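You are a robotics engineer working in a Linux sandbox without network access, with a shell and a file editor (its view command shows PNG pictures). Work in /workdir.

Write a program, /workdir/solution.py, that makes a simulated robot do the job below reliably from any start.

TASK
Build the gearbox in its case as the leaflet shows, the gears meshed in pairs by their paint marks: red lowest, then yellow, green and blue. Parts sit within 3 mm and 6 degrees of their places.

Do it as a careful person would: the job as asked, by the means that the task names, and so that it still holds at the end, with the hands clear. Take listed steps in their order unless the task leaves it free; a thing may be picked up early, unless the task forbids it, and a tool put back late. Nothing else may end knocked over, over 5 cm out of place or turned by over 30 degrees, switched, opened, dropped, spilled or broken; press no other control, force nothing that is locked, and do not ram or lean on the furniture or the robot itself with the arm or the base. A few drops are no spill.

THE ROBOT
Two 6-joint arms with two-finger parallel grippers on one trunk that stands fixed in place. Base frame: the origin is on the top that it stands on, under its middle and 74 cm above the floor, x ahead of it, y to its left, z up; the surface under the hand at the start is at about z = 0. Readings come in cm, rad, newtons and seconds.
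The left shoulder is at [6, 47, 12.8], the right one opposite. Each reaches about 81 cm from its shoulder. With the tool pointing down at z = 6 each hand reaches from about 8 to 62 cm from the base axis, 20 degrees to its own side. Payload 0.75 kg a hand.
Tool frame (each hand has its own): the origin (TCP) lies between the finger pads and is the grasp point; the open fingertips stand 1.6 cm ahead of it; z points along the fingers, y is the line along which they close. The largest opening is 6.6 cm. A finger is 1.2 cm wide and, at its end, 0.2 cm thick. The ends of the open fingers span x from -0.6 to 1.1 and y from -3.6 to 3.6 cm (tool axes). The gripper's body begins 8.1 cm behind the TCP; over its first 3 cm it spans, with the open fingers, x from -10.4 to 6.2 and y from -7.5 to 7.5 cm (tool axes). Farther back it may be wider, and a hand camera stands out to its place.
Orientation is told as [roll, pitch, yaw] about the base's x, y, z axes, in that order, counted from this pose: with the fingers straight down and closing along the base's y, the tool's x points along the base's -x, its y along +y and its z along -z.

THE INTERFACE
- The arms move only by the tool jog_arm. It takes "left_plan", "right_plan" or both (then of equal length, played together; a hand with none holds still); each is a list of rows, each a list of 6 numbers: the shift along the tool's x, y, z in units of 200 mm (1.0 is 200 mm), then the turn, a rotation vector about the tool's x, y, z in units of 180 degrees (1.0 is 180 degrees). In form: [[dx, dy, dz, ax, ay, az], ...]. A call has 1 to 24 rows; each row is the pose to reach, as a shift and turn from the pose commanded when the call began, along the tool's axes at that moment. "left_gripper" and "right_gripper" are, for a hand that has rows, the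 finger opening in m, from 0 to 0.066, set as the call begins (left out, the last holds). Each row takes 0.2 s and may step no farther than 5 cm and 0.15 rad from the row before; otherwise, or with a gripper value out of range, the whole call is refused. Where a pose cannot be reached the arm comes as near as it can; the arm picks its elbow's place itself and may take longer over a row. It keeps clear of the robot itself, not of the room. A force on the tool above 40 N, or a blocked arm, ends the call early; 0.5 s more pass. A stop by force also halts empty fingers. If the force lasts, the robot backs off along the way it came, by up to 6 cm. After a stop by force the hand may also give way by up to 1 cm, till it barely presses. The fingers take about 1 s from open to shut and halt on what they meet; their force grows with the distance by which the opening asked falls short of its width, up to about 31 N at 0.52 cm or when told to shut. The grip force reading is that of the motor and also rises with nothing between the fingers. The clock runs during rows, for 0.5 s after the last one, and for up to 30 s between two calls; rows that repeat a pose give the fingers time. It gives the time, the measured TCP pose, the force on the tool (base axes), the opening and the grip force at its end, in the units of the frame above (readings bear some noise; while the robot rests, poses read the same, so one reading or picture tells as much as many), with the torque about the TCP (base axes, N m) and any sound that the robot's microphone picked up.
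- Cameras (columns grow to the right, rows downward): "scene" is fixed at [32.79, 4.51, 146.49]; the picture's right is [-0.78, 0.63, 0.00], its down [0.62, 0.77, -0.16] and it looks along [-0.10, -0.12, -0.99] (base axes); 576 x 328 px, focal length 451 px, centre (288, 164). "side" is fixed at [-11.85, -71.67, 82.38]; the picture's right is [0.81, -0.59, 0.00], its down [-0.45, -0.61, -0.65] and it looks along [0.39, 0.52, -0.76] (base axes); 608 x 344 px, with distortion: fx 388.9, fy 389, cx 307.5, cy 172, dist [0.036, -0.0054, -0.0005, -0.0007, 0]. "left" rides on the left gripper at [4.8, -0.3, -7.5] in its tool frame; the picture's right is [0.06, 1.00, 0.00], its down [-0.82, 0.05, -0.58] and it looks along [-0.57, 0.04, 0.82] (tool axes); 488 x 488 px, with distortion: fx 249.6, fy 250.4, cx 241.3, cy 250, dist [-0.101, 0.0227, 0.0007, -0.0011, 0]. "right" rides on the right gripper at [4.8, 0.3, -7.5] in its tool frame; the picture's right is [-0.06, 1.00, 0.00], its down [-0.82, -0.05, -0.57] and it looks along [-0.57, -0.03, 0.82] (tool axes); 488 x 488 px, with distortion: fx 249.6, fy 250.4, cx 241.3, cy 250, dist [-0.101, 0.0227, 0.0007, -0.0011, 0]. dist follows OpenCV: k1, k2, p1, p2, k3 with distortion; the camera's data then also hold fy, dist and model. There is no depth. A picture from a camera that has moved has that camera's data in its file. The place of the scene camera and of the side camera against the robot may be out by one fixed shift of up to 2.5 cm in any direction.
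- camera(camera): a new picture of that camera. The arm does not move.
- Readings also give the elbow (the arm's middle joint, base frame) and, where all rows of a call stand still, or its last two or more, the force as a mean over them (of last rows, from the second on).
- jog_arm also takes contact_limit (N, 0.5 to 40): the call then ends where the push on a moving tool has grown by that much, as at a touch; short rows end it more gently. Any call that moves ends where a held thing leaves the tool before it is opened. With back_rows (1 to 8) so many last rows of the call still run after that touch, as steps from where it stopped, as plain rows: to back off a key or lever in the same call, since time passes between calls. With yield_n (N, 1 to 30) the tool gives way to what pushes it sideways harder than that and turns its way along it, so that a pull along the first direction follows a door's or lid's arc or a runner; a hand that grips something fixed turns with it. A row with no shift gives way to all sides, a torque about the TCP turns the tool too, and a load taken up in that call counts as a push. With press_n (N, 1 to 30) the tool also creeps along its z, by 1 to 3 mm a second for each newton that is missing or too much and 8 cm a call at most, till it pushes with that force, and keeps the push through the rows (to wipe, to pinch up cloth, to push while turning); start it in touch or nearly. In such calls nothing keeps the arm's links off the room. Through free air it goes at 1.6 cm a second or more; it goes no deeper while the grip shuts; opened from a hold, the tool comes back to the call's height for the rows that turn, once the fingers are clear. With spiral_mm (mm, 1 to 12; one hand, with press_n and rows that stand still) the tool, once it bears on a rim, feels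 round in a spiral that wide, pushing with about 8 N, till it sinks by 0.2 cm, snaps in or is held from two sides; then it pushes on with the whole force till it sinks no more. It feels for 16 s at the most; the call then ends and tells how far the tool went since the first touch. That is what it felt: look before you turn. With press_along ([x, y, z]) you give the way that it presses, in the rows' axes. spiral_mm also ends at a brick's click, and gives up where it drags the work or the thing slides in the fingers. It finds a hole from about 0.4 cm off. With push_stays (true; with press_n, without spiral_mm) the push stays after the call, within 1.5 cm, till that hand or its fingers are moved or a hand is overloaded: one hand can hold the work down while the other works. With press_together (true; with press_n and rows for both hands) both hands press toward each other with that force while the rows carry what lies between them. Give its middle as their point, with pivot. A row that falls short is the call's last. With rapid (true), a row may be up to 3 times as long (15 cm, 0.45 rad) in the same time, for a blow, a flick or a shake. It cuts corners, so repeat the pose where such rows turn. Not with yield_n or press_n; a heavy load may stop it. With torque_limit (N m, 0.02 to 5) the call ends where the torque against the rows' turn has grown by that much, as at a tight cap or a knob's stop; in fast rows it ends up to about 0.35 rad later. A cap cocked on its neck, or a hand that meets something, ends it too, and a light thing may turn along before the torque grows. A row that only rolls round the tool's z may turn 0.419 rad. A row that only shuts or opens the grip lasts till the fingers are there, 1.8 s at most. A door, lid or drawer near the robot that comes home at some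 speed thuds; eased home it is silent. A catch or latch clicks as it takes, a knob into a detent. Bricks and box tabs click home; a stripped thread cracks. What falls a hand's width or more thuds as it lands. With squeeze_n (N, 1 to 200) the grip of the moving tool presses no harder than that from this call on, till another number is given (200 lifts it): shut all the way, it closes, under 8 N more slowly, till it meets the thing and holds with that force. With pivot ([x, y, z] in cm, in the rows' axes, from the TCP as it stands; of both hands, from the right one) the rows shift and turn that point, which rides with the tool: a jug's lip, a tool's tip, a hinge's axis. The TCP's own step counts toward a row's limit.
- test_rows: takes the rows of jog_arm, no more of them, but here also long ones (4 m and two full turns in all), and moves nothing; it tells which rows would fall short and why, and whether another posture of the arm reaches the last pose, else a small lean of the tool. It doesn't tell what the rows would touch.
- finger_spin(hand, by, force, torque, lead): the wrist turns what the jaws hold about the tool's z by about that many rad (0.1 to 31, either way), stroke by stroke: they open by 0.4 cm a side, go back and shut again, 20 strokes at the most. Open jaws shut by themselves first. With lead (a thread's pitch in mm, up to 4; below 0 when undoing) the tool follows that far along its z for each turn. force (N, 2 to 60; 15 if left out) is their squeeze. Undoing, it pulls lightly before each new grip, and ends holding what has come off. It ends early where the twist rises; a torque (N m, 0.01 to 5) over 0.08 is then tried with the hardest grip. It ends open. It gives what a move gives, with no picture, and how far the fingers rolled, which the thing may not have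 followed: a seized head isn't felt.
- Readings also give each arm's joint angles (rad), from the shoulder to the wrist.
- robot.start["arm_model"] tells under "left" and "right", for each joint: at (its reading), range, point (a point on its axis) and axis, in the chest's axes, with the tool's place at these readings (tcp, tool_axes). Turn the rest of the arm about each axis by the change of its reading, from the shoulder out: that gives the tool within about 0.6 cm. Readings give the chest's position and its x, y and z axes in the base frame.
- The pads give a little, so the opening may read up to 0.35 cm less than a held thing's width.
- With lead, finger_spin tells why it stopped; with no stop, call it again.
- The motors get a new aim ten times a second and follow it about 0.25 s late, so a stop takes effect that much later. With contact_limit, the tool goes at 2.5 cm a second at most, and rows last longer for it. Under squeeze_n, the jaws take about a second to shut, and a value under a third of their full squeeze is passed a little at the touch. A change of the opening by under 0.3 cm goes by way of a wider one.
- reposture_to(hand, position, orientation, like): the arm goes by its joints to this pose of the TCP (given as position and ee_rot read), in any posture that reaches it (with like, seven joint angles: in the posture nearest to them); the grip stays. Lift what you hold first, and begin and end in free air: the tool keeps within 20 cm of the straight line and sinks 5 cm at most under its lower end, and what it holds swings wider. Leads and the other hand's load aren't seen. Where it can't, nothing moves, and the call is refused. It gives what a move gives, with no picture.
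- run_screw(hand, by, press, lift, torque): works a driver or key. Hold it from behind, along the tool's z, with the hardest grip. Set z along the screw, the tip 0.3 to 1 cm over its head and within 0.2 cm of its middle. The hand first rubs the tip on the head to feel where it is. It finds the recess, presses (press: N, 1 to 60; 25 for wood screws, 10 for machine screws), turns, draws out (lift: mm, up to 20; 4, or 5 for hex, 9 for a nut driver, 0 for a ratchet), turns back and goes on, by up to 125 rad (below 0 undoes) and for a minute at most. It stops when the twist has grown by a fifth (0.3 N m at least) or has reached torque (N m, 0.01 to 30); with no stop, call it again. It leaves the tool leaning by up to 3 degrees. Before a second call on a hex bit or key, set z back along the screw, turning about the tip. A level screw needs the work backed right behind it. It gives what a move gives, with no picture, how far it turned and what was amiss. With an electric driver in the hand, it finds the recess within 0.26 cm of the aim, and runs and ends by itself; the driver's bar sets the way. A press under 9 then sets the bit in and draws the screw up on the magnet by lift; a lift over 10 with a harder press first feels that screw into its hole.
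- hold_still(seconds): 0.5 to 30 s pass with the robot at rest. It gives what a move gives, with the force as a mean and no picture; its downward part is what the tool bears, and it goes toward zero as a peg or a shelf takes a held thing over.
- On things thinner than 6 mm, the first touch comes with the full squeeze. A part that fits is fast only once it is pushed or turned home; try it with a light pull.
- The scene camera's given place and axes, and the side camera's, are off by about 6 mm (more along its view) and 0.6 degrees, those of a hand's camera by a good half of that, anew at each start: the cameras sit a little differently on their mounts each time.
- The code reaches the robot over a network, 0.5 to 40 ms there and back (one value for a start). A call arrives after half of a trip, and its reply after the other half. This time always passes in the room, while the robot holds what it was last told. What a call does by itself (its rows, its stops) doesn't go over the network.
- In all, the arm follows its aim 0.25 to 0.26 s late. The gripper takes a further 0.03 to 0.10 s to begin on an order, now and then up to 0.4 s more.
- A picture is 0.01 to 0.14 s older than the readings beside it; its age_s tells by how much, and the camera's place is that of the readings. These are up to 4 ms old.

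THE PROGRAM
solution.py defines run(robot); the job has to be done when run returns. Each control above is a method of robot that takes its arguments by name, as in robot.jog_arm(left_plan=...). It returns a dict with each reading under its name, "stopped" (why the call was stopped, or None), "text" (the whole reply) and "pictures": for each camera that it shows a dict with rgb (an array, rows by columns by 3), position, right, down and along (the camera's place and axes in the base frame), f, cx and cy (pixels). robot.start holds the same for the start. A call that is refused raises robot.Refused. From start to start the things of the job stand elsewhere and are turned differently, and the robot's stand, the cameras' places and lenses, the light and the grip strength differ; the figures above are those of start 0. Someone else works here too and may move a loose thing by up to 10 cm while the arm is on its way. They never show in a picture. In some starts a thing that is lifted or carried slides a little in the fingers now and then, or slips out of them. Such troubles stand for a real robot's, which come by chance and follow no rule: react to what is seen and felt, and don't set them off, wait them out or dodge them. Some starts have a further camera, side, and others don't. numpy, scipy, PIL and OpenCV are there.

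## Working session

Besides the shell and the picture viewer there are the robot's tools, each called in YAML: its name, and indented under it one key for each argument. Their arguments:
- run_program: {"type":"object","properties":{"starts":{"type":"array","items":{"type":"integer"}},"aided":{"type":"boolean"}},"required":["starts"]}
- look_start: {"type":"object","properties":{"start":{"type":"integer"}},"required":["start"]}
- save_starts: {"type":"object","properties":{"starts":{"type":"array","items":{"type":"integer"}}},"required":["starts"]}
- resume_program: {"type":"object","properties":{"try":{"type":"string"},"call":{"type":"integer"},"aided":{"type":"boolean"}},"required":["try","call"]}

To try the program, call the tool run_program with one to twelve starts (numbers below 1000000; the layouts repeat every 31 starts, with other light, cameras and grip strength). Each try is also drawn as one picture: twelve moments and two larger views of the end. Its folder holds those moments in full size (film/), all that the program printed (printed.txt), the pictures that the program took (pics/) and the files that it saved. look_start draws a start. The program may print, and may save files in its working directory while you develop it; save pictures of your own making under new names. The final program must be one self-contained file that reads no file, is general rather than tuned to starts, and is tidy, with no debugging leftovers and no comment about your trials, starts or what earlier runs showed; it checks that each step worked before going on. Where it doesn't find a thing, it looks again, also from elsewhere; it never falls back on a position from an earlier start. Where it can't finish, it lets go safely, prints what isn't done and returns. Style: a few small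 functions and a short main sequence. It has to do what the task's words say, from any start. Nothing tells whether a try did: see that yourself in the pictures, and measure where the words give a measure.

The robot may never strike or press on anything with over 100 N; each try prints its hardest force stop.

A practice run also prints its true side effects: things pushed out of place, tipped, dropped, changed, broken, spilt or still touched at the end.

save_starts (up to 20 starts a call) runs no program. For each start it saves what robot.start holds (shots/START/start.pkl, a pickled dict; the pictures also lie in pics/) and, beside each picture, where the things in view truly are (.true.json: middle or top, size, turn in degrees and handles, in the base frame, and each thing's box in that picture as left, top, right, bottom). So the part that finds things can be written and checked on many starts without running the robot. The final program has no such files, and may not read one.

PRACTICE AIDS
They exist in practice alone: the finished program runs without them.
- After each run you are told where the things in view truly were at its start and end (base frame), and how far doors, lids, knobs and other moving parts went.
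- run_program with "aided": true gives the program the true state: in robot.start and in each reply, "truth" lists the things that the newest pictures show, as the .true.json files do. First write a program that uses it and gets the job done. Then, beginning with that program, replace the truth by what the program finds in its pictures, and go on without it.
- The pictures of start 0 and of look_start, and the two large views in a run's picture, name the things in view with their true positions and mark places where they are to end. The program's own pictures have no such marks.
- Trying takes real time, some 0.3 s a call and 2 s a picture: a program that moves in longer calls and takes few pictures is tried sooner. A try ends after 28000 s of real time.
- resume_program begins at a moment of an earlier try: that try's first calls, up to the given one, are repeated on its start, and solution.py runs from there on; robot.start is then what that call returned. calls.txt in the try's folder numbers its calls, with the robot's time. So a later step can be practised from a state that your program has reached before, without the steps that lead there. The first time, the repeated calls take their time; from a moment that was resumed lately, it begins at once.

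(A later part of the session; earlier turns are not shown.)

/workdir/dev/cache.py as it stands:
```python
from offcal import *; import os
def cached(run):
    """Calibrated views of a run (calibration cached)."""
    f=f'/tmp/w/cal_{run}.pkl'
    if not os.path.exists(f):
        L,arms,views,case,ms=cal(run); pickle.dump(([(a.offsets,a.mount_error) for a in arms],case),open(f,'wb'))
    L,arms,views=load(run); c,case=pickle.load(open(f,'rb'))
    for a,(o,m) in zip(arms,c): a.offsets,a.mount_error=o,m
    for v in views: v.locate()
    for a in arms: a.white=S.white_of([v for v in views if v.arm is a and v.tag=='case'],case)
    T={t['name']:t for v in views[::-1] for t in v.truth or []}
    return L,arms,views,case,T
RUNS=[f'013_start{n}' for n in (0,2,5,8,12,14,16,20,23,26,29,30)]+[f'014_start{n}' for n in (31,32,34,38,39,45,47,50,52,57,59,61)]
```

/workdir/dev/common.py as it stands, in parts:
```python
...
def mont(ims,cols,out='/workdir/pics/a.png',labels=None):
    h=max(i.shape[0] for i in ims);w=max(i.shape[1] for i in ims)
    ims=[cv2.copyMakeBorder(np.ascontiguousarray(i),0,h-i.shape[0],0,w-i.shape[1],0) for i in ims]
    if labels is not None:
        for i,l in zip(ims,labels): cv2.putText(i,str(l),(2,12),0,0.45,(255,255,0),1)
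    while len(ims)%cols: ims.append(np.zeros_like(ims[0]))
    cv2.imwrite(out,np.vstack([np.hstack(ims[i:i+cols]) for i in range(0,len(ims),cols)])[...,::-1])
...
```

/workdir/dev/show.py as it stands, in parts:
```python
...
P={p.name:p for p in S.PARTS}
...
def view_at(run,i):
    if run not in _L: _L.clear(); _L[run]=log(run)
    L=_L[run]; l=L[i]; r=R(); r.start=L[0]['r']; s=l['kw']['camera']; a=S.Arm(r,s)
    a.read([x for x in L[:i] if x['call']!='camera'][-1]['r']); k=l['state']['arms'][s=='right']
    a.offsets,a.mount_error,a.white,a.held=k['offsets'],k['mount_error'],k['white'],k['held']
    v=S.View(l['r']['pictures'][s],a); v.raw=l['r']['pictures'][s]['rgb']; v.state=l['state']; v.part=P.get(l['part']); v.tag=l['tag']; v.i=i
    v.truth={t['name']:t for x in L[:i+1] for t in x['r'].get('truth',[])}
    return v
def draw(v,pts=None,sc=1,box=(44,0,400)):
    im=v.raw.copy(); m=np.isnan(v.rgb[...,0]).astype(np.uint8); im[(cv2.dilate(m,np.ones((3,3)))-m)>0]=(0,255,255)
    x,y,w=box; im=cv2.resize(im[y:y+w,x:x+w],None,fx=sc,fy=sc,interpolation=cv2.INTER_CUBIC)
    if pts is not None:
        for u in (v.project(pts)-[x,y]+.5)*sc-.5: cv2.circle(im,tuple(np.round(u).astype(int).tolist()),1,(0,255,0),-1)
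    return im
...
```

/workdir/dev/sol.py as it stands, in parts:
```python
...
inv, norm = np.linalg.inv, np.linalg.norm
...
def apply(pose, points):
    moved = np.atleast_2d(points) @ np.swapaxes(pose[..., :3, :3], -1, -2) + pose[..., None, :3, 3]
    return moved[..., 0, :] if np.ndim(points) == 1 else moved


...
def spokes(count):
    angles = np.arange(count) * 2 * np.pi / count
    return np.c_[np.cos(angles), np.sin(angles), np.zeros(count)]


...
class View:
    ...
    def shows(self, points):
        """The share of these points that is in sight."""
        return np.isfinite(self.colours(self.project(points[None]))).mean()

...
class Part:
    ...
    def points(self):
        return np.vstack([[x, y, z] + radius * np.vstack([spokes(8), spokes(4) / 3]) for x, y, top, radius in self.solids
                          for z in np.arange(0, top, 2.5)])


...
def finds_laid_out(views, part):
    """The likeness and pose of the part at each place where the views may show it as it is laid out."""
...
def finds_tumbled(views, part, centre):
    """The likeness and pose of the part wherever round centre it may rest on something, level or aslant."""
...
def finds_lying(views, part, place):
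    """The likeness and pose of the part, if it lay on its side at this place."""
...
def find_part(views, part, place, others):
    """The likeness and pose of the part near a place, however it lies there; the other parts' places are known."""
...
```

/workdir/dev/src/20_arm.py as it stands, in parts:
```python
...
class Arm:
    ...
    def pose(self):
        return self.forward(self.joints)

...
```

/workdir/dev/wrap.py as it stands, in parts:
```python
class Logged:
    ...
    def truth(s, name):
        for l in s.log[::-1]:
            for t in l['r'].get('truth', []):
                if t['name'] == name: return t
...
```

```bash
cd /workdir/dev; cat src/60_plan.py src/70_bench.py
```

```text
# ---------------------------------------------------------------- planning

LEANS = np.arange(-9, 10) * 0.1


def post(arm, inward, radius, height, lean=0.0):
    """A pose round the arm's own shoulder, inward being the bearing toward the other arm."""
    bearing = -inward * np.sign(arm.shoulder[1])
    return flat(*arm.shoulder[:2], bearing) @ shift([radius, 0, height]) @ hand(0.0, lean)


def hand_points(width):
    """Points over the outside of the hand at this opening, in the tool's frame."""
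    points = []
    for back in (0, 0.6, 1.4, 2.4, 3.6, 4.5, 5.3, 6.1, 7.0):
        half, thick = min(0.5 + 0.5 * back, 3.0), min(0.2 + 0.56 * back, 3.0)
        points += [(max(0.25 - 0.05 * back, 0) + x * half, side * (width / 2 + y * thick), 1.6 - back)
                   for x in (-1, 0, 1) for y in (0.1, 1) for side in (1, -1)]
    for x0, x1, half, z in ((-3.4, 2.6, 7.7, -8.1), (3.9, 6.3, 1.3, -6.9), (-10.6, -6, 2.3, -9.4)):
        points += itertools.product(np.linspace(x0, x1, int(x1 - x0) + 1), np.linspace(-half, half, int(2 * half) + 1), [z])
    return np.vstack([points] + [4 * spokes(16) - back * Z for back in (13, 16, 19, 22)])


def column(place, radius, top, hollow=-np.inf):
    """An obstacle (a function that tells how far points are from it): an upright cylinder or tube."""
    def gap(x, y, z):
        away = np.sqrt((x - float(place[0])) ** 2 + (y - float(place[1])) ** 2)
        return np.maximum(np.maximum(hollow - away, away - float(radius)), z - float(top))
    return gap


def wall(case):
    """The case's wall as an obstacle."""
    corners = apply(case, np.c_[RIM, RIM[:, 0]]) - case[:3, 3]
    bearings, radii = heading(corners.T), norm(RIM, axis=1)

    def gap(x, y, z):
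        x, y = x - float(case[0, 3]), y - float(case[1, 3])
        beside = np.sqrt(x * x + y * y) - np.interp(np.arctan2(y, x), bearings, radii, period=2 * np.pi)
        return np.maximum(np.abs(beside) - 0.45, z - RIM_TOP)
    return gap


def tent(pose):
    """The leaflet, folded like a tent, as an obstacle."""
    def gap(x, y, z):
        ahead, aside = (a * x + b * y + c for a, b, _, c in inv(pose)[:2].tolist())
        slope = (np.abs(ahead - 15) - 15.6) * float(np.sin(LEAFLET_SLOPE)) + z * float(np.cos(LEAFLET_SLOPE))
        return np.maximum(np.maximum(slope, z - 27), np.abs(aside) - 21.4)
    return gap


def gaps(poses, points, obstacles):
    """For each pose, how far the nearest of the tool's points is from the table and from each obstacle."""
    x, y, z = np.moveaxis(apply(poses, points), -1, 0).astype(np.float32, "C")
    return np.stack([z.min(-1)] + [gap(x, y, z).min(-1) for gap in obstacles], -1)


def pose_costs(arm, poses, points, obstacles, least=0.0, lift=0.0):
    """How cramped each pose is; infinite where the hand cannot reach it and rise from it, or does more than graze."""
    slack = np.minimum(arm.slack(poses), arm.slack(shift(lift * Z) @ poses))
    cost = np.full(slack.shape, np.inf)
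    room = gaps(poses[slack > 0], points, obstacles) - least
    nearness = 2 * np.exp(-2 * np.abs(room[:, 1:])).sum(-1) - 40 * np.minimum(room, 0).sum(-1)
    cost[slack > 0] = np.where(room.min(-1) > -0.35, nearness, np.inf)
    return cost + np.exp(-8 * np.abs(slack))


def cheapest(cost):
    return np.unravel_index(np.argmin(cost), cost.shape)


def joint_path(arm, stations, step):
    """Rows along straight joint moves through the stations."""
    path = []
    for a, b in zip(stations, stations[1:]):
        poses = arm.forward(np.linspace(a, b, 11))
        moves = between(poses[:-1], poses[1:])
        count = int(10 * max(norm(moves[:, :3], axis=1).max() / step, norm(moves[:, 3:], axis=1).max() / 0.11)) + 1
        path += list(np.linspace(a, b, count + 1)[1:]) + [b]


def raised(arm, pose, by):
    """A pose that much higher, drawn in toward the shoulder as far as the reach demands."""
    inward = (arm.shoulder - pose[:3, 3]) * [1, 1, 0]
    poses = shift(by * Z + np.linspace(0, 0.4, 21)[:, None] * inward) @ pose
    return poses[np.argmax(np.minimum(arm.slack(poses), -0.04))]


def rise(arm, by):
    """Takes the hand straight up."""
    heights = np.linspace(0, by, int(by) + 2)[1:]
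    arm.follow(arm.inverse(np.array([raised(arm, arm.pose, height) for height in heights])))


def travel(arm, goal, obstacles):
    """Goes to the goal by the lowest way that keeps clear of the obstacles."""
    carried = [apply(arm.held, arm.part.points() - droop * arm.load[2, :3]) for droop in (0, 1.5) if arm.part]
    points = np.vstack([hand_points(arm.width), *carried])
    ends = np.array([arm.pose, goal])
    needed = np.minimum(gaps(ends, points, obstacles).min(0) - 0.15, 1.5)
    best = (-np.inf, None)
    rises = sorted(itertools.product((0, 3, 6, 10, 15, 21), repeat=2), key=sum)
    for detour, heights in itertools.product((0, 0.3, 0.5, 0.7), rises):
        ways = [raised(arm, flat(*chance.normal(0, detour * by, 2)) @ end, by) for end, by in zip(ends, heights) if by]
        stations = [arm.pose, *ways, goal]
        path = joint_path(arm, arm.inverse(np.array(stations)), 2.5 if arm.part else 3.3)
        spare = np.min(gaps(arm.forward(np.vstack([path, (path[1:] + path[:-1]) / 2])), points, obstacles) - needed)
        if spare > best[0] and all(arm.slack(way) > -0.05 for way in ways):
            best = spare, path
        if best[0] >= 0:
            break
    if best[0] < -0.7:
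        raise Trouble("there is no clear way for the arm")
    arm.follow(best[1])


def viewpoint(arm, target, distance, obstacles, yaw=None, spread=0.0):
    """A clear pose from which the hand's camera looks down on the target, about that far off and at that yaw."""
    yaw = heading(target - arm.shoulder) if yaw is None else yaw
    yaws, leans, rays, extras = np.meshgrid(yaw + np.arange(-5, 6) * 0.3, np.arange(-3, 4) * 0.2,
                                            (0.15, 0.3, 0.5), (0, 3, 7, 12, 20), indexing="ij")
    sight = np.stack([-np.sin(rays), 0 * rays, np.cos(rays)], -1)
    poses = shift(target) @ hand(yaws, leans) @ shift(-arm.mount[:3, 3] - (distance + extras)[..., None] * sight)
    cost = 2 * (rays - leans) ** 2 + 0.7 * np.abs(yaws - yaw) + 0.08 * extras + spread * rays + 0.7 * np.abs(leans)
    cost[arm.slack(poses) < 0.02] = np.inf
    for batch in np.array_split(np.argsort(cost, axis=None), 20):
        options = poses.reshape(-1, 4, 4)[batch]
        total = cost.flat[batch] + pose_costs(arm, options, hand_points(6.6), obstacles, least=1.5)
        if np.isfinite(total.min()):
            return options[total.argmin()]
    raise Trouble("there is no place to look from")


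# ---------------------------------------------------------------- the workplace

HOVER, PRESS = 1.1, 0.6
UNKNOWN_THINGS = column([0, 0], 200, 15)
CALIBRATION_VIEWS = ((0, 27), (0.9, 20), (1.8, 24), (2.7, 19), (0.2, 17), (-0.9, 24), (-1.8, 19), (-2.7, 22))
SURVEY_POSTS = np.array([(bearing, 21, 29, 0) for bearing in (-0.3, 0.3, 0.9, 1.5)]
                        + [(bearing, 37, 30, 0) for bearing in (1.35, 1.0, 0.65, 0.3, -0.05)]
                        + [(bearing, 49, 30, -0.22) for bearing in (0, 0.3, 0.55, 0.8, 1.1)])


class Bench:
    """The arms, and what is known of the things before them."""

    def __init__(self, robot):
        self.robot, self.arms = robot, [Arm(robot, side) for side in ("left", "right")]
        self.busy = self.arms[0]
        self.fixtures = [column([0, 0], 6, 100), column([-10, 0], 9, 100)]
        self.fixtures += [column(arm.shoulder, *size) for arm in self.arms for size in ((11.5, 8.2), (9.5, 19))]
        self.case, self.places, self.holders, self.built = None, {}, {}, []

    def home(self, part):
        return self.case @ flat(*part.axis, z=part.seat)

    def over_case(self):
        return column(self.case[:3, 3], 10, 9)

    def obstacles(self, but=None):
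        found = self.fixtures + ([] if self.places else [UNKNOWN_THINGS])
        for part, pose in self.holders.items():
            found.append(column(pose[:3, 3], part.holder.radius, part.holder.top))
        for part, pose in self.places.items():
            sideways = norm(pose[:2, 2])
            for x, y, top, radius in part.solids if part is not but else ():
                ends = apply(pose, [[x, y, z] for z in np.linspace(top, 0, int(1 + sideways * top / 2))])
                found += [column(end, radius, end[2] + sideways * radius) for end in ends]
        return found

    def park(self, arm):
        rest = post(arm, 0.1, 26, 24)
        if norm((arm.pose - rest)[:3, 3]) > 3:
            travel(arm, rest, self.obstacles())

    def go(self, arm, goal):
        """Takes an arm to a pose, once the other is out of its way."""
        self.park(self.arms[arm is self.arms[0]])
        self.busy = arm
        travel(arm, goal, self.obstacles())

    def look_at(self, place, targets, distance, yaw=None):
        """Pictures taken above these targets by the arm that is nearest to the place, as far as it gets there."""
        arm, views = min(self.arms, key=lambda arm: norm(arm.shoulder - place)), []
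        for target in targets:
            with suppress(Trouble):
                self.go(arm, viewpoint(arm, target, distance, self.obstacles(), yaw))
                arm.grip(6.6)
                views.append(arm.look())
        return views


def calibrate(bench):
    """Finds the case and, by looking at it from many sides, where the hands and their cameras truly are."""
    for arm in bench.arms:
        bench.park(arm)
    scene = View(bench.robot.camera(camera="scene")["pictures"]["scene"])
    rough = search_outline(scene, polygon(RIM, RIM_TOP, 0.3), [35, 0], 40, 0.3, np.arange(-np.pi, np.pi, 0.08))[1]
    case, sightings = None, []
    for arm in sorted(bench.arms, key=lambda arm: norm(arm.shoulder - rough[:3, 3])):
        for roll, distance in CALIBRATION_VIEWS:
            middle = apply(rough if case is None else case, [1, 0, RIM_TOP])
            bench.go(arm, viewpoint(arm, middle, distance, bench.obstacles(), heading(middle - arm.shoulder) + roll, spread=2))
            view = arm.look()
            pose, points, holes = match_bolt_holes(dark_holes(view, middle, 18), case)
            if len(points) >= (7 if case is None else 5):
                sightings.append(Sighting(view, points, view.project(holes)))
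                case, = adjust(bench.arms, [(pose if case is None else case, sightings)], 5)
    views = [sighting.view for sighting in sightings]
    if min(sum(view.arm is arm for view in views) for arm in bench.arms) < 4:
        raise Trouble("the case was not found")
    for reach in (3, 1.5):
        case, = adjust(bench.arms, [(case, [Match(view, case, CASE_OUTLINE, reach, GREY, 8) for view in views])], 0.4)
    for arm in bench.arms:
        arm.white = white_of([view for view in views if view.arm is arm], case)
    bench.case = case
    bench.fixtures += [wall(case)] + [column(apply(case, [x, y, 0]), radius, top) for x, y, top, radius in CASE_SOLIDS]


def look_around(bench):
    """Pictures of the whole table, each time from somewhat different places."""
    views = []
    for arm in bench.arms:
        arm.grip(6.6)
        for place in SURVEY_POSTS + chance.uniform(-1, 1, 4) * [0.08, 1, 0, 0]:
            bench.go(arm, post(arm, *place))
            views.append(arm.look())
    return views


def right_way_round(bench, pose):
    """Tells the lying drum's ends apart by their pins: the longer one is its foot."""
    ends, excess = [pose, pose @ shift(10.5 * Z) @ turn(0, np.pi)], [0.12, 0.12]
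    for k, end in enumerate(ends):
        for view in bench.look_at(pose[:3, 3], [apply(end, 19 * Z)], 10, heading(-end[:3, 2])):
            likeness, end = locate(view, DRUM, end, 0.8)
            sharpness, tip = best_pose([view], [DRUM_TIP], end @ shift(0.15 * Z), [0.25 * end[:3, 2]])
            if min(likeness, sharpness) > DRUM.sure:
                excess[k] = between(end, tip)[2]
    return ends[np.argmin(excess)]


def seek(bench, part, places):
    """Looks closely at one place after another till the part shows; tells whether it did."""
    for place in places:
        likeness, pose = find_part(bench.look_at(place, place + 5 * spokes(3), 23), part, place, bench.places)
        if likeness > max(part.sure, 0.5):
            bench.places[part] = right_way_round(bench, pose) if part is DRUM and pose[2, 2] < 0.3 else pose
            return True
    return False


def survey(bench, sought=None):
    """Looks over the whole table, and then closely for the sought part and for any that did not show."""
    views = look_around(bench)
    if not bench.places:
        bench.fixtures.append(tent(find_leaflet(views, bench.case)))
    bench.places = find_parts(views, [part for part in PARTS + EMPTY_BLOCKS if part not in bench.built])
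    bench.holders = {part: pose for part, pose in bench.places.items() if part.holder} | bench.holders
    bench.places.update({part: bench.home(part) for part in bench.built})
    for part in PARTS:
        if part is sought or part not in bench.places:
            hints = [bench.places.pop(part)[:3, 3]] if part in bench.places else []
            seek(bench, part, [*hints, *strays(views, bench.obstacles() + [bench.over_case()])])


@dataclass
class Move:
    """A way to carry a part: the arm, its grasp in the part's frame, and the pose in which the part ends."""
    cost: float
    arm: Arm
    grasp: np.ndarray
    goal: np.ndarray


def opening(part):
    return min(2 * part.radius + (2.2 if part.holder or part is DRUM else 1.2), 6.6)


def best_move(bench, part, place, goal, lift):
    """The least cramped move from a place to a goal; a round part may turn about the upright on its way."""
    corner = 0.5 * (np.cos(LEANS) + np.abs(np.sin(LEANS)) - 1)
    pinches = shift((part.pinch + corner)[:, None] * Z) @ hand(0, LEANS) @ shift(-PINCH)
    grips = np.array([flat(*grip) for grip in part.grips])
    turns_freely = part is not PLATE and goal[2, 2] > 0.9
    ends = turn(2, YAWS) if turns_freely else grips
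    linked = np.zeros((len(grips), len(ends))) if turns_freely else np.where(np.eye(len(grips)), 0, np.inf)
    picks, puts, obstacles = place @ grips[:, None] @ pinches, goal @ ends[:, None] @ pinches, bench.obstacles(part)
    moves = []
    for arm in bench.arms:
        pick = pose_costs(arm, picks, hand_points(opening(part)), obstacles, lift=3.5) + 5 * np.abs(picks[..., 2, 1])
        put = pose_costs(arm, puts, hand_points(2 * part.radius + 0.7), obstacles, lift=lift)
        first, last = arm.inverse(picks)[:, None, :, 5], arm.inverse(puts)[..., 5]
        cost = pick[:, None] + put + linked[..., None] + 2 * (LEANS + 0.1) ** 2 + 0.1 * (np.abs(first) + np.abs(first - last))
        cost[..., LEANS < (-0.65 if part.height > 5 else -1)] = np.inf
        grip, end, lean = cheapest(cost)
        moves.append(Move(cost.min(), arm, grips[grip] @ pinches[lean], goal @ ends[end] @ inv(grips[grip])))
    return min(moves, key=lambda move: move.cost)


def free_spots(bench, part, pose, count):
    """Some poses on the table, within both arms' reach, where the part has room; on its side if it is so now."""
    spots = shift(chance.uniform([12, -25, 0], [42, 25, 0], (400, 3))) @ turn(2, chance.uniform(-np.pi, np.pi, 400))
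    if pose[2, 2] < 0.3:
        spots = spots @ shift(part.radius * Z - pose[:3, 3]) @ pose
    room = gaps(spots, part.points(), bench.obstacles(part) + [bench.over_case()])[:, 1:].min(1)
    return spots[np.argsort(-np.minimum(room, 4))[:count]]


def handiest(bench, arm, goals, lift):
    """The one of these poses of the held part that cramps the hand least."""
    poses = goals @ inv(arm.held)
    cost = pose_costs(arm, poses, hand_points(arm.width + 0.7), bench.obstacles(), -PRESS * (arm.part in WASHERS), lift)
    return goals[np.argmin(cost + 0.1 * np.abs(arm.inverse(poses)[:, 5] - arm.joints[5]))]


def plan(bench, part):
    """The move that takes a part home, or else to a place from where it can be taken home; and whether it goes home."""
    place, home, lift = bench.places[part], bench.home(part), part.entry - part.seat + HOVER + 0.2
    direct = best_move(bench, part, place, home, lift)
    options = [(direct.cost, direct)]
    for spot in free_spots(bench, part, place, 30) if direct.cost > 9 and not part.holder else ():
        relay = best_move(bench, part, place, spot, 3.5)
        options.append((4 + relay.cost + best_move(bench, part, spot, home, lift).cost, relay))
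    cost, move = min(options, key=lambda option: option[0])
    if np.isinf(cost):
        raise Trouble("no hand can take it to its place")
    return move, move is direct
```

```bash
cd /workdir/dev; cat src/80_work.py; cat spy.py wrap.py build.sh views.py
```

```text
# ---------------------------------------------------------------- handling

ROUGHLY, CLOSELY, PLUMB = np.array([[0.25, 0.25, 0.4], [0.13, 0.13, 0.17], [0.12, 0.12, 0.45]])
FEELING_OFFSETS = np.vstack([np.zeros((3, 3)), 0.25 * spokes(4)])
BACKDROPS = {SHAFTS[0]: (*INPUT_AXIS, 5.2), SHAFTS[1]: (-5.0, -2.4, 2.5)}


def locate(view, part, pose, reach, tilt=0.0):
    """Corrects a part's pose across the line of sight and, from its apparent size, along it; also gives its likeness."""
    if part in SHAFTS:
        return best_pose([view], part.faces, pose, [reach * X, reach * Y])
    mark, side = apply(pose, part.faces[0].points.mean(0)), view.tool[:3, 1]
    sight = unit(mark - view.pose[:3, 3])
    shifts = [0.8 * sight, min(reach, 0.8) * side, reach * np.cross(side, sight)]
    turns = [{DRUM: 1.6, PLATE: 0.2}.get(part, 0) * pose[:3, 2], tilt * side]
    turns += [0.1 * np.cross(side, Z)] if tilt and part is not DRUM else []
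    likeness, found = best_pose([view], part.faces, pose, shifts, turns, mark, tries=500 if tilt or part is DRUM else 300)
    return likeness, found @ turn(2, -between(pose, found)[5] * (part is DRUM))


def measure(view, part, pose):
    """Locates a part that may have slid or pivoted between the fingers."""
    if part in SHAFTS:
        return best_pose([view], part.faces, pose, [2 * pose[:3, 2], 0.15 * view.tool[:3, 1]])
    reach = 1.5 if part is DRUM else 0.5
    level, tilted = locate(view, part, pose, reach), locate(view, part, pose, reach, 0.9 if part in WASHERS else 0.3)
    return tilted if tilted[0] > level[0] + 0.015 else level


def gauge(arm):
    """Measures how the part lies in the fingers now; tells whether it showed there."""
    view = arm.look()
    likeness, pose = measure(view, arm.part, view.tool @ arm.held)
    if likeness > arm.part.sure:
        arm.held = inv(view.tool) @ pose
    return likeness > arm.part.sure


def check_hold(arm):
    if abs(arm.width + 0.08 - 2 * arm.part.radius) > 0.4 or not gauge(arm):
        raise Trouble("it is not in the fingers as it should be")


def check_plumb(bench, arm, hover):
    """Holds a shaft's foot before a backdrop that sets it off, and sees where it hangs."""
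    backdrop = apply(bench.case, BACKDROPS[arm.part])
    sight = hover[:3, 3] - apply(hover @ inv(arm.held), arm.mount[:3, 3])
    foot = backdrop + sight * (hover[2, 3] + 1.5 - backdrop[2]) / sight[2] + 0.7 * unit(sight * [1, 1, 0])
    bench.go(arm, shift(foot - hover[:3, 3]) @ hover @ inv(arm.held))
    view = arm.look()
    pose, side = view.tool @ arm.held, view.tool[:3, 1]
    _, pose = best_pose([view], [*arm.part.faces, foot_edge(arm.part.radius)], pose, [0.5 * Z, 0.1 * side],
                        [0.12 * side, 0.015 * np.cross(side, Z)], apply(view.tool, PINCH), tries=200)
    arm.held = inv(view.tool) @ pose


def is_home(bench, part, pose):
    """Whether the part, at this pose, is on its axis, all the way down and level."""
    marks = part.solids[:, :3] * [1, 1, 0]
    errors = (apply(pose, marks) - apply(bench.home(part), marks)) * [0.5, 0.5, 1]
    return norm(errors, axis=1).max() < 0.5 and norm(pose[:2, 2]) < 0.1


def close_on(bench, arm, part):
    """Shuts the fingers, which square the part and centre it between them."""
    arm.grip(0)
    held = inv(arm.pose) @ bench.places.pop(part)
    arm.part, arm.held = part, shift(PINCH) @ twist(np.r_[0, 0, 0, held[1, 2] * np.cross(Y, held[:3, 2])]) @ shift(-PINCH) @ held
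    if part is not PLATE:
        arm.held[1, 3] = 0


def let_go(bench, arm, place):
    bench.places[arm.part], arm.part = place, None
    arm.grip(arm.width + 0.8)


def pick(bench, part, move):
    """Comes down on the part in steps, seeing after each that it is still there, and lifts it."""
    arm = move.arm
    bench.go(arm, raised(arm, bench.places[part] @ move.grasp, 5))
    arm.grip(opening(part))
    for above in (part.height - part.pinch + 1.0, 0, 0, 0):
        likeness, bench.places[part] = locate(arm.look(), part, bench.places[part], 0.8)
        if likeness < part.sure:
            raise Trouble("it is no longer where it was")
        goal = bench.places[part] @ move.grasp
        if norm((goal - arm.pose)[:3, 3]) < 0.3:
            break
        arm.settle(shift(above * Z) @ goal, ROUGHLY if above else CLOSELY)
    if part in WASHERS:
        arm.nudge(-PRESS * Z, 0.3)
    close_on(bench, arm, part)
    rise(arm, 5 if part in SHAFTS else 4)
    check_hold(arm)


def sink(arm, goal, patience):
    """Lowers the held part till it is borne, stirring and twisting it where it catches."""
    foot, stuck = arm.load[:3, 3], 0
    aimed, entry = foot[2], foot[2] - HOVER
    tippy = arm.part in (*SHAFTS, *WASHERS, DRUM)
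    while foot[2] > goal[2] - 0.3 and stuck < (1 if foot[2] < goal[2] + 0.25 else patience):
        entering = foot[2] > entry - 0.5
        drop = min(0.4 if entering else 1.0, aimed - max(foot[2] - (0.7 if entering and tippy else 1.3), goal[2] - 0.9))
        step = np.r_[np.clip(goal - foot, -0.3, 0.3)[:2] * 0.4 * entering, -drop]
        swing = (0.015 if arm.part is PLATE else 0.06) * min(stuck, 3)
        arm.nudge(step, 0.33 + 0.1 * stuck, swing)
        before, foot, aimed = foot, arm.load[:3, 3], aimed - drop
        stuck = stuck + 1 if foot[2] > max(before[2] - 0.15, aimed + 0.5) else 0
    arm.follow(arm.joints[None])


def set_down(bench, arm, goal):
    bench.go(arm, raised(arm, goal @ inv(arm.held), 4))
    arm.settle(shift(HOVER * Z) @ goal @ inv(arm.held), ROUGHLY)
    sink(arm, goal[:3, 3] - Z, 1)
    let_go(bench, arm, goal)
    rise(arm, 4)


def fit(bench, arm, part):
    """Feels the held part onto its shaft or into its pocket, and lets go once it is all the way down."""
    lift, in_pocket = part.entry - part.seat + HOVER, part in (*BEARINGS, DRUM, PLATE)
    for offset in FEELING_OFFSETS:
        goal = handiest(bench, arm, bench.home(part) @ turn(2, YAWS * (part is not PLATE)), lift)
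        hover = shift(lift * Z) @ goal
        bench.go(arm, raised(arm, hover @ inv(arm.held), 2))
        check_hold(arm)
        if part in SHAFTS:
            check_plumb(bench, arm, hover)
        arm.settle(shift(offset) @ hover @ inv(arm.held), PLUMB, arm.held[:3, 3])
        sink(arm, goal[:3, 3] + offset, 4)
        if in_pocket:
            gauge(arm)
        if is_home(bench, part, arm.load):
            let_go(bench, arm, goal)
            rise(arm, lift + 0.5)
            if best_pose([arm.look()], part.faces[:1], goal, [0.2 * X, 0.2 * Y])[0] < 0.3:
                raise Trouble("it is not to be seen in its place")
            return
        rise(arm, max(hover[2, 3] + 0.5 - arm.load[2, 3], 1))
        check_hold(arm)
    raise Trouble("it does not go home")


def back_off(bench, part):
    """After a mishap, takes the hand up from the work and feels whether it still holds the part."""
    arm = bench.busy
    bench.places.pop(part, None)
    with suppress(Trouble):
        arm.grip(0 if arm.part else max(arm.width, 2 * part.radius))
    if arm.width < 0.5:
        arm.part = None
    with suppress(Trouble):
        rise(arm, max(19 - arm.pose[2, 3], 0))


def empty_hand(bench):
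    arm = bench.busy
    if arm.part:
        set_down(bench, arm, handiest(bench, arm, free_spots(bench, arm.part, arm.load, 100), 3.5))


def search(bench, part):
    """Looks for a lost part under the hand, then in the case, then all over the table."""
    if not seek(bench, part, [bench.busy.pose[:3, 3] * [1, 1, 0], apply(bench.case, [1, 0, 4])]):
        survey(bench, part)
    if part not in bench.places:
        raise Trouble("it is nowhere to be seen")


def install(bench, part):
    """Takes one step after another, from wherever the part is, till it is home."""
    for _ in range(12):
        try:
            empty_hand(bench)
            if part not in bench.places:
                search(bench, part)
            if is_home(bench, part, bench.places[part]):
                return bench.built.append(part)
            move, goes_home = plan(bench, part)
            pick(bench, part, move)
            if goes_home:
                fit(bench, move.arm, part)
            else:
                set_down(bench, move.arm, move.goal)
        except Trouble as trouble:
            print(f"The {part.name}: {trouble}.")
            back_off(bench, part)
    raise Trouble(f"the {part.name} could not be fitted")


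def run(robot):
    bench = Bench(robot)
    try:
        calibrate(bench)
        survey(bench)
        for part in PARTS:
            install(bench, part)
        print("The gearbox is built.")
    except Trouble as trouble:
        print(f"Stopped, as {trouble}. Not built in:", ", ".join(part.name for part in PARTS if part not in bench.built))
    with suppress(Trouble):
        empty_hand(bench)
        for arm in bench.arms:
            bench.park(arm)


# ---- development logging (wrappers only)
def _ab(n): return ''.join(w[0] for w in n.replace('marked ', '').split())
_S = dict(bench=None, part=None, stage='')
def _say(*a): print(f"[{ROBOT.n} {getattr(ROBOT, 'last', {}).get('clock', 0):.0f}s]", *a)
def _true(part=None):
    t = ROBOT.truth((part or _S['part']).name)
    return f"T{t['centre']} tilt {t['tilt']} z{t['foot_top_z']}" if t else ''
def _spy(name, after=None, before=None, owner=None, stage=None):
    f = getattr(owner, name) if owner else globals()[name]
    def g(*a, **k):
        old = _S['stage']; _S['stage'] = stage or old
        if before: before(*a, **k)
        try: r = f(*a, **k)
        finally: _S['stage'] = old
        if after: after(r, *a, **k)
        return r
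    setattr(owner, name, g) if owner else globals().__setitem__(name, g)
def _state():
    b = _S['bench']
    return dict(case=b.case, arms=[dict(offsets=a.offsets.copy(), mount_error=a.mount_error.copy(), white=a.white, sag=a.sag.copy(), aim=a.aim.copy(), held=a.held) for a in b.arms],
                places={p.name: q for p, q in b.places.items()}, holders={p.name: q for p, q in b.holders.items()}, built=[p.name for p in b.built], leaflet=_S.get('leaflet'))
def _install(b, p):
    _S.update(part=p, bench=b); ROBOT.tag(begin=p.name, state=_state()); _say('=====', p.name, _true())
_spy('calibrate', lambda r, b: _say('case', b.case[:2, 3]), lambda b: _S.update(bench=b), stage='case')
_spy('seek', stage='close'); _spy('right_way_round', lambda r, b, p: _say('drum', r[:3, 3], r[:3, 2], _true(DRUM)), stage='ends'); _spy('look_around', stage='survey'); _spy('pick', stage='hover'); _spy('close_on', stage='closed'); _spy('fit', stage='fit')
_spy('find_leaflet', lambda r, *a: _S.update(leaflet=r))
_spy('look', lambda r, arm: ROBOT.tag(tag=_S['stage'] if arm.part or _S['stage'] != 'fit' else 'after', part=_S['part'] and _S['part'].name, state=_state()), owner=Arm)
_spy('install', lambda r, b, p: _say('DONE', _ab(p.name), _true()), _install)
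_spy('find_part', lambda r, v, p, c, o: _say('find', _ab(p.name), 'at', c, len(v), '%.2f' % r[0], *([r[1][:3, 3], r[1][:3, 2]] if r[0] else []), _true(p)))
_spy('survey', lambda r, b, *a: _say('stock; off:', [(_ab(p.name), b.places[p][:3, 3] if p in b.places else None) for p in PARTS if p not in b.places or ROBOT.truth(p.name) and norm(b.places[p][:2, 3] - ROBOT.truth(p.name)['centre'][:2]) > (4.5 if p is PLATE else 1.8)]))
_spy('plan', lambda r, *a: _say('plan', r[0].arm.side, 'lean %.1f roll %.1f cost %.1f' % (np.arcsin(r[0].grasp[2, 0]), r[0].arm.inverse(r[0].goal @ r[0].grasp)[5], r[0].cost), 'home' if r[1] else 'RELAY'))
def _bp(r, views, faces, pose, shifts, turns=(), centre=None, tries=0):
    if _S['stage'] in ('hover', 'closed', 'fit', 'plumb', 'ends'):
        c = pose[:3, 3] if centre is None else centre; F = shift(c) @ turn(2, heading(views[0].tool[:3, 1]) - np.pi / 2)
        d = between(F, r[1] @ inv(pose) @ F); print('      see', _S['stage'], round(r[0], 2), d[:3], d[3:] if norm(d[3:]) > 1e-4 else '')
_spy('best_pose', _bp); _spy('check_plumb', stage='plumb')
_spy('settle', lambda r, arm, goal, within, point=PINCH: _say('  settle', ROBOT.n - _S['n'] - 1, apply(arm.pose, point) - apply(goal, point), _true()), lambda *a, **k: _S.update(n=ROBOT.n), Arm)
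_spy('stir', lambda r, arm, *a: arm.part and _S.setdefault('zs', []).append((arm.pose @ arm.held)[2, 3]), owner=Arm)
_spy('grip', lambda r, arm, w: w == 0 and _say('  closed', arm.width, _true()), owner=Arm)
_spy('sink', lambda r, arm, goal, *a: _say('  sink', np.array(_S['zs']) - goal[2], _true()), lambda *a: _S.update(zs=[]))
class _Abort(Exception): pass
def _eh(b, p):
    _S[p] = _S.get(p, 0) + 1
    if _S[p] >= 3: raise _Abort()
_spy('back_off', None, _eh)


class Logged:
    def __init__(s, robot):
        s.robot, s.start, s.Refused, s.log, s.n = robot, robot.start, robot.Refused, [dict(call='start', r=robot.start)], 0
    def __getattr__(s, name):
        def call(**kw):
            r = getattr(s.robot, name)(**kw); s.n += 1
            s.log.append(dict(call=name, kw=kw, r=r))
            if name != 'camera': s.last = r
            return r
        return call
    def tag(s, **kw): s.log[-1].update(kw)
    def truth(s, name):
        for l in s.log[::-1]:
            for t in l['r'].get('truth', []):
                if t['name'] == name: return t
_run = run
def run(robot):
    import pickle
    global ROBOT
    np.set_printoptions(precision=2, suppress=True, linewidth=200)
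    ROBOT = Logged(robot)
    import contextlib
    try:
        with open('out.txt', 'w') as f, contextlib.redirect_stdout(f): _run(ROBOT)
    except _Abort: pass
    finally: pickle.dump(ROBOT.log, open('log.pkl', 'wb'))
#!/bin/bash
# build.sh [experiment.py]: library (+ experiment) + logging wrapper -> solution.py; library alone -> dev/sol.py
cd /workdir/dev; cat src/*.py > sol.py; cat sol.py $@ wrap.py > ../solution.py; python3 -c "import ast;ast.parse(open('/workdir/solution.py').read())"
"""collect(runs, pred) -> cached list of views"""
from show import *
import os
def collect(run):
    p=f'/tmp/views_{run}.pkl'
    L=log(run); out=[]
    for i,l in enumerate(L):
        if l['call']=='camera' and l.get('part') and l.get('tag') not in ('survey','case','close',None): 
            v=view_at(run,i); v.run=run; out.append(v)
    return out
def runs(pat): return sorted(os.path.basename(p) for p in glob.glob('/workdir/runs/'+pat) if os.path.exists(p+'/log.pkl'))
def stored(name):
    V=pickle.load(open(f'/tmp/w/{name}.pkl','rb'))
    for v in V: v.part=P[v.part]; v.rgb=v.rgb.astype(np.float32)
    return V
```

```bash
cd /workdir/dev; cat show.py surveys.py evalfind.py tr.py; ls /workdir/runs | tail -30; ls /tmp/w | head -40
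```

```text
"""show.py RUN:i ... : raw pictures with the finger mask outline and the model's points."""
from common import *; import sol as S, sys
class R: pass
P={p.name:p for p in S.PARTS}
_L={}
def view_at(run,i):
    if run not in _L: _L.clear(); _L[run]=log(run)
    L=_L[run]; l=L[i]; r=R(); r.start=L[0]['r']; s=l['kw']['camera']; a=S.Arm(r,s)
    a.read([x for x in L[:i] if x['call']!='camera'][-1]['r']); k=l['state']['arms'][s=='right']
    a.offsets,a.mount_error,a.white,a.held=k['offsets'],k['mount_error'],k['white'],k['held']
    v=S.View(l['r']['pictures'][s],a); v.raw=l['r']['pictures'][s]['rgb']; v.state=l['state']; v.part=P.get(l['part']); v.tag=l['tag']; v.i=i
    v.truth={t['name']:t for x in L[:i+1] for t in x['r'].get('truth',[])}
    return v
def draw(v,pts=None,sc=1,box=(44,0,400)):
    im=v.raw.copy(); m=np.isnan(v.rgb[...,0]).astype(np.uint8); im[(cv2.dilate(m,np.ones((3,3)))-m)>0]=(0,255,255)
    x,y,w=box; im=cv2.resize(im[y:y+w,x:x+w],None,fx=sc,fy=sc,interpolation=cv2.INTER_CUBIC)
    if pts is not None:
        for u in (v.project(pts)-[x,y]+.5)*sc-.5: cv2.circle(im,tuple(np.round(u).astype(int).tolist()),1,(0,255,0),-1)
    return im
if __name__=='__main__':
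    ims=[];lab=[]
    for a in sys.argv[1:]:
        run,ii=a.split(':')
        for i in ii.split(','):
            v=view_at(run,int(i)); ims.append(draw(v)); lab.append(f'{run} {i} {v.tag}')
    mont(ims,min(4,len(ims)),labels=lab)
"""surveys(run) -> list of (views, state, truth) for each look-around of a run made with spy.py"""
from views import *
def surveys(run):
    L=log(run); out=[]; cur=[]
    for i,l in enumerate(L):
        if l['call']=='camera' and l.get('tag')=='survey':
            cur.append(view_at(run,i))
            if len(cur)==28: out.append(cur); cur=[]
    return out
from cache import *; import time
exec(open('sol.py').read().replace("    return {parts[pair[0]]","    find_parts.debug=merits,found\n    return {parts[pair[0]]"))
ab=lambda n:''.join(w[0] for w in n.replace('marked ','').split())
for r in (sys.argv[2:] or RUNS)[int(sys.argv[1])::2]:
    L,arms,views,case,T=cached(r); t=time.time(); sv=[v for v in views if v.tag=='survey'][:28]; parts=PARTS+EMPTY_BLOCKS
    F=find_parts(sv,parts); P=F; sc,po=find_parts.debug; a,b=linear_sum_assignment(-sc); tot=sc[a,b].sum(); out=''
    for i,j in zip(a,b):
        part=parts[i]; s2=sc.copy(); s2[i,j]=0; margin=tot-s2[linear_sum_assignment(-s2)].sum()
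        if part in EMPTY_BLOCKS: continue
        if part not in P: out+=f' {ab(part.name)} MISSING'; continue
        c=apply(P[part],[-2.9,-0.85,0]) if part is PLATE else P[part][:3,3]
        e=norm(c[:2]-T[part.name]['centre'][:2]) if part.name in T else 0
        y=np.degrees(wrap(heading(P[part][:,0])-np.radians(T[part.name]['yaw']+90*(part is PLATE)),part.period)) if part in WASHERS+[PLATE] else 0
        if e>1.8 or margin<0.1 or sc[i,j]<0.17 or abs(y)>10: out+=f' [{ab(part.name)} s{sc[i,j]+part.sure-.1:.2f} m{margin:.2f} e{e:.1f} y{y:.0f}]'
    lf=find_leaflet(sv,case); l=inv(case)@lf
    pickle.dump(({p.name:q for p,q in P.items()},lf),open(f'/tmp/w/found_{r}.pkl','wb'))
    print(r,round(time.time()-t),'empty',sum(p in P for p in EMPTY_BLOCKS),'leaf',l[:2,3].round(1),round(heading(l[:,0]),2),out,flush=True)
"""tr.py RUNPAT [context lines] [max troubles]: troubles with context"""
import sys,glob,re
n=int(sys.argv[2]) if len(sys.argv)>2 else 0; mx=int(sys.argv[3]) if len(sys.argv)>3 else 9
for d in sorted(glob.glob('/workdir/runs/'+sys.argv[1]+'*')):
    try: L=open(d+'/out.txt').read().split('\n')
    except OSError: continue
    print('==',d.split('/')[-1]); k=0; last=-1
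    for i,l in enumerate(L):
        if l[:1] not in '[ ' :
            for x in L[max(i-n,last+1):i+1]: print(re.sub(r'; the commanded pose.*| \(the readings.*|stopped in ','',x)[:170])
            last=i; k+=1
            if k>=mx: break
018_start50
018_start61
019_start31
019_start32
019_start33
019_start34
019_start35
019_start37
019_start38
019_start39
019_start45
019_start47
019_start50
019_start61
020_start33
020_start34
020_start35
020_start39
021_start31
021_start33
021_start34
021_start35
021_start36
021_start37
021_start39
021_start45
021_start47
021_start55
021_start57
021_start61
cal_007_start24.pkl
cal_013_start0.pkl
cal_013_start12.pkl
cal_013_start14.pkl
cal_013_start16.pkl
cal_013_start2.pkl
cal_013_start20.pkl
cal_013_start23.pkl
cal_013_start26.pkl
cal_013_start29.pkl
cal_013_start30.pkl
cal_013_start5.pkl
cal_013_start8.pkl
cal_014_start31.pkl
cal_014_start32.pkl
cal_014_start34.pkl
cal_014_start38.pkl
cal_014_start39.pkl
cal_014_start45.pkl
cal_014_start47.pkl
cal_014_start50.pkl
cal_014_start52.pkl
cal_014_start57.pkl
cal_014_start59.pkl
cal_014_start61.pkl
drum.pkl
found_007_start21.pkl
found_007_start24.pkl
found_007_start28.pkl
found_007_start3.pkl
found_013_start0.pkl
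found_013_start12.pkl
found_013_start14.pkl
found_013_start16.pkl
found_013_start2.pkl
found_013_start20.pkl
found_013_start23.pkl
found_013_start26.pkl
found_013_start29.pkl
found_013_start30.pkl
```

```bash
cd /workdir/runs; for s in 33 34 47 36 55; do echo == $s; grep -n -v "      see\|settle\|closed\|sink" 021_start$s/out.txt | tail -12 | cut -c1-220; done
```

```text
== 33
185:[677 1074s] plan right lean -0.3 roll -0.6 cost 1.1 home
198:[710 1158s] DONE bog T[32.1, 2.9, 11.2] tilt 0 z[10.3, 12.0]
199:[710 1158s] ===== blue marked input gear T[14.0, 33.2, 0.9] tilt 0 z[0.0, 1.7]
200:[710 1158s] plan left lean 0.2 roll 0.5 cost 1.2 home
213:[747 1224s] DONE big T[32.1, 7.4, 11.2] tilt 0 z[10.3, 12.0]
214:[747 1224s] ===== small shaft washer T[28.3, 41.9, 1.5] tilt 0 z[1.4, 1.6]
215:[747 1224s] plan left lean -0.4 roll 0.8 cost 3.8 home
230:The small shaft washer: it is not to be seen in the fingers.
233:The small shaft washer: no hand can take it to its place.
234:[851 1362s] doubts [] stock; off: []
235:[851 1362s] plan left lean -0.1 roll 0.6 cost 2.9 home
241:The small shaft washer: the left arm was stopped (stopped in row 6 (left hand): the force on the tool passed its limit at 40 N (the readings are from after the stop); the commanded pose is now the measured one).
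== 34
98:[302 505s] DONE rog T[42.0, 7.7, 6.1] tilt 0 z[5.2, 6.9]
99:[302 505s] ===== yellow marked output gear T[33.6, -22.9, 0.9] tilt 0 z[0.0, 1.7]
100:[302 505s] plan right lean -0.6 roll -0.1 cost 1.9 home
109:The yellow marked output gear: the right arm was stopped (stopped in row 13 (right hand): the held thing left the tool; the commanded pose is now the measured one).
110:[382 591s] doubts [[41.0, -11.0, 0.0], [67.0, -25.0, 0.0]] stock; off: []
111:[394 635s] doubts [] stock; off: []
112:[394 635s] plan right lean -0.6 roll -0.1 cost 2.0 home
114:The yellow marked output gear: it is no longer where it was.
115:[459 730s] doubts [[41.0, -11.0, 0.0], [67.0, -25.0, 0.0]] stock; off: []
116:[471 774s] doubts [] stock; off: []
117:[471 774s] plan right lean -0.6 roll -0.1 cost 2.0 home
119:The yellow marked output gear: it is no longer where it was.
== 47
2:[99 126s] doubts [[52.0, 12.0, 0.0]] stock; off: []
3:[106 168s] doubts [] stock; off: []
4:[106 168s] ===== small ball bearing T[34.7, 28.0, 0.6] tilt 0 z[0.0, 1.1]
5:[106 168s] plan left lean -0.2 roll 0.2 cost 0.2 home
14:The small ball bearing: the left arm was stopped (stopped in row 16 (left hand): the held thing left the tool; the commanded pose is now the measured one).
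15:[181 276s] doubts [[37.0, 1.0, 0.0]] stock; off: []
16:[188 319s] doubts [] stock; off: []
17:The small ball bearing: no hand can take it to its place.
18:[249 408s] doubts [[37.0, 1.0, 0.0]] stock; off: []
19:[256 451s] doubts [] stock; off: []
20:[256 451s] plan right lean -0.8 roll -1.4 cost 3.2 home
22:The small ball bearing: it is no longer where it was.
== 36
1:[38 69s] case [36.65  5.11]
2:[98 128s] doubts [[49.0, 47.0, 2.0], [48.0, -32.0, 2.0], [19.0, 40.0, 2.0], [-4.0, 6.0, 2.0]] stock; off: [('sd', array([49.6 , 51.88,  1.9 ]))]
3:[125 200s] doubts [[49.0, 47.0, 2.0], [48.0, -32.0, 2.0], [12.0, 26.0, 2.0], [16.0, -26.0, 2.0]] stock; off: [('sd', array([49.53, 51.84,  1.9 ]))]
4:[125 200s] ===== small ball bearing T[19.1, 36.9, 0.6] tilt 0 z[0.0, 1.1]
5:[125 200s] plan left lean 0.2 roll -0.0 cost 0.4 home
6:The small ball bearing: the left arm was stopped (out of reach).
7:The small ball bearing: the left arm was stopped (out of reach).
8:The small ball bearing: there is no clear way for the arm.
== 55
220:[600 1012s] ===== selector drum T[67.2, 29.2, 1.9] tilt 90 z[-0.4, 4.1]
221:[660 1071s] doubts [[64.0, 31.0, 2.0], [-2.0, 8.0, 2.0], [51.0, -49.0, 2.0], [44.0, -11.0, 2.0]] stock; off: [('sd', array([71.82, 27.56,  1.9 ]))]
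222:[686 1146s] doubts [[64.0, 31.0, 2.0], [-6.0, -5.0, 2.0], [51.0, -49.0, 2.0], [44.0, -11.0, 2.0]] stock; off: [('sd', array([72.13, 31.33,  1.9 ]))]
223:[686 1146s] plan left lean 0.9 roll -1.6 cost 8.1 home
225:The selector drum: it is no longer where it was.
226:[751 1243s] doubts [[-2.0, 8.0, 2.0], [64.0, 31.0, 2.0], [51.0, -49.0, 2.0], [50.0, -24.0, 2.0]] stock; off: [('sd', None)]
227:[780 1326s] doubts [[66.0, 29.0, 2.0], [51.0, -49.0, 2.0], [-6.0, -4.0, 2.0], [-4.0, -18.0, 2.0]] stock; off: [('sd', array([71.98, 28.42,  1.9 ]))]
228:[780 1326s] plan left lean 0.9 roll -1.6 cost 7.5 home
260:The selector drum: it is not in the fingers.
261:[941 1590s] doubts [[51.0, -49.0, 2.0], [-7.0, -1.0, 2.0], [0.0, 8.0, 2.0], [50.0, -24.0, 2.0]] stock; off: [('sd', array([-13.23,   1.5 ,   1.9 ]))]
262:[970 1686s] doubts [[51.0, -49.0, 2.0], [-6.0, 15.0, 2.0], [0.0, -16.0, 2.0], [-2.0, -23.0, 2.0]] stock; off: [('sd', None)]
263:The selector drum: it is nowhere to be seen.
```

```bash
cd /workdir/dev; cat > x10.py <<'EOF'
"""x10.py RUN 'part name' [first call]: find_part on the logged close views nearest to the true place"""
from views import *; import time
np.set_printoptions(precision=2,suppress=True,linewidth=200)
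run,name=sys.argv[1:3]; first=int(sys.argv[3]); last=int(sys.argv[4]) if len(sys.argv)>4 else 9999
L=log(run); part=P[name]
V=[view_at(run,i) for i,l in enumerate(L) if first<=i<=last and l['call']=='camera' and l.get('tag')=='close']
print([v.i for v in V])
T=V[-1].truth[name]; c=np.array(T['centre']); print(T)
V=sorted([v for v in V if v.shows(c+S.spokes(8))>0.9],key=lambda v:S.norm((v.pose[:3,3]-c)[:2]))[:3]
print([(v.i,v.pose[:3,3]-c) for v in V])
others={P[k]:q for k,q in V[0].state['places'].items() if k in P and k!=name}
t=time.time()
for nm,f in (('laid',lambda:S.finds_laid_out(V,part)),('tumbled',lambda:S.finds_tumbled(V,part,c+[1,1,0])),('lying',lambda:S.finds_lying(V,part,c+[1,-1,0]) if part.flank else [])):
    F=sorted(f(),key=lambda f:-f[0]); print(nm,len(F),round(time.time()-t,1))
    for s,p in F[:5]: print('   %.2f'%s,S.apply(p,part.height/2*S.Z),p[:3,2],'err %.1f'%S.norm(S.apply(p,part.height/2*S.Z)-c))
s,p=S.find_part(V,part,c+[1,-1,0],others); print('best %.2f'%s,S.apply(p,part.height/2*S.Z),p[:3,2])
mont([draw(v,S.apply(p,np.vstack([f.points[np.abs(f.values)<0.3] for f in part.faces])),box=(0,0,488)) for v in V],3)
EOF
python3 x10.py 021_start34 'yellow marked output gear' 380 400; cp /workdir/pics/a.png /tmp/w/a34.png 2>/dev/null || ls pics; python3 x10.py 021_start47 'small ball bearing' 180 190
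```

```text
[384, 386, 388, 390, 392, 394]
{'name': 'yellow marked output gear', 'centre': [40.1, -11.4, 1.7], 'size': [5.3, 5.3, 1.7], 'yaw': -28.0, 'tilt': 29, 'foot_top_z': [-0.7, 4.0]}
[(384, array([-2.9 , -0.78, 22.75])), (386, array([-1.61, -3.06, 22.36])), (388, array([ 0.73, -3.88, 22.49]))]
laid 2 0.2
   0.62 [ 42.55 -25.88   0.7 ] [0. 0. 1.] err 14.7
   0.57 [ 41.   -11.45   0.7 ] [0. 0. 1.] err 1.3
tumbled 4 0.8
   0.70 [ 40.58 -11.55   1.57] [ 0.48 -0.06  0.88] err 0.5
   0.70 [ 40.56 -11.57   1.66] [ 0.48 -0.06  0.87] err 0.5
   0.50 [ 41.03 -11.58   1.3 ] [0. 0. 1.] err 1.0
   0.50 [ 41.02 -11.58   1.29] [0. 0. 1.] err 1.0
lying 0 0.8
best 0.70 [ 40.57 -11.55   1.57] [ 0.48 -0.07  0.87]
[184, 186, 188]
{'name': 'small ball bearing', 'centre': [36.5, 2.1, 3.2], 'size': [3.5, 3.5, 1.1], 'yaw': 130.0, 'tilt': 0, 'foot_top_z': [2.6, 3.7]}
[(186, array([-3.18,  4.56, 21.06])), (188, array([-5.82,  1.06, 21.11])), (184, array([ 0.88,  6.73, 20.87]))]
laid 1 0.2
   0.47 [37.22  1.1   0.55] [0. 0. 1.] err 2.9
tumbled 8 0.9
   0.92 [36.78  1.69  3.14] [0. 0. 1.] err 0.5
   0.92 [36.78  1.69  3.15] [0. 0. 1.] err 0.5
   0.92 [36.78  1.69  3.14] [0. 0. 1.] err 0.5
   0.92 [36.78  1.69  3.14] [0. 0. 1.] err 0.5
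   0.90 [36.77  1.7   3.15] [ 0.02 -0.02  1.  ] err 0.5
lying 0 0.9
best 0.92 [36.78  1.69  3.13] [0. 0. 1.]
```

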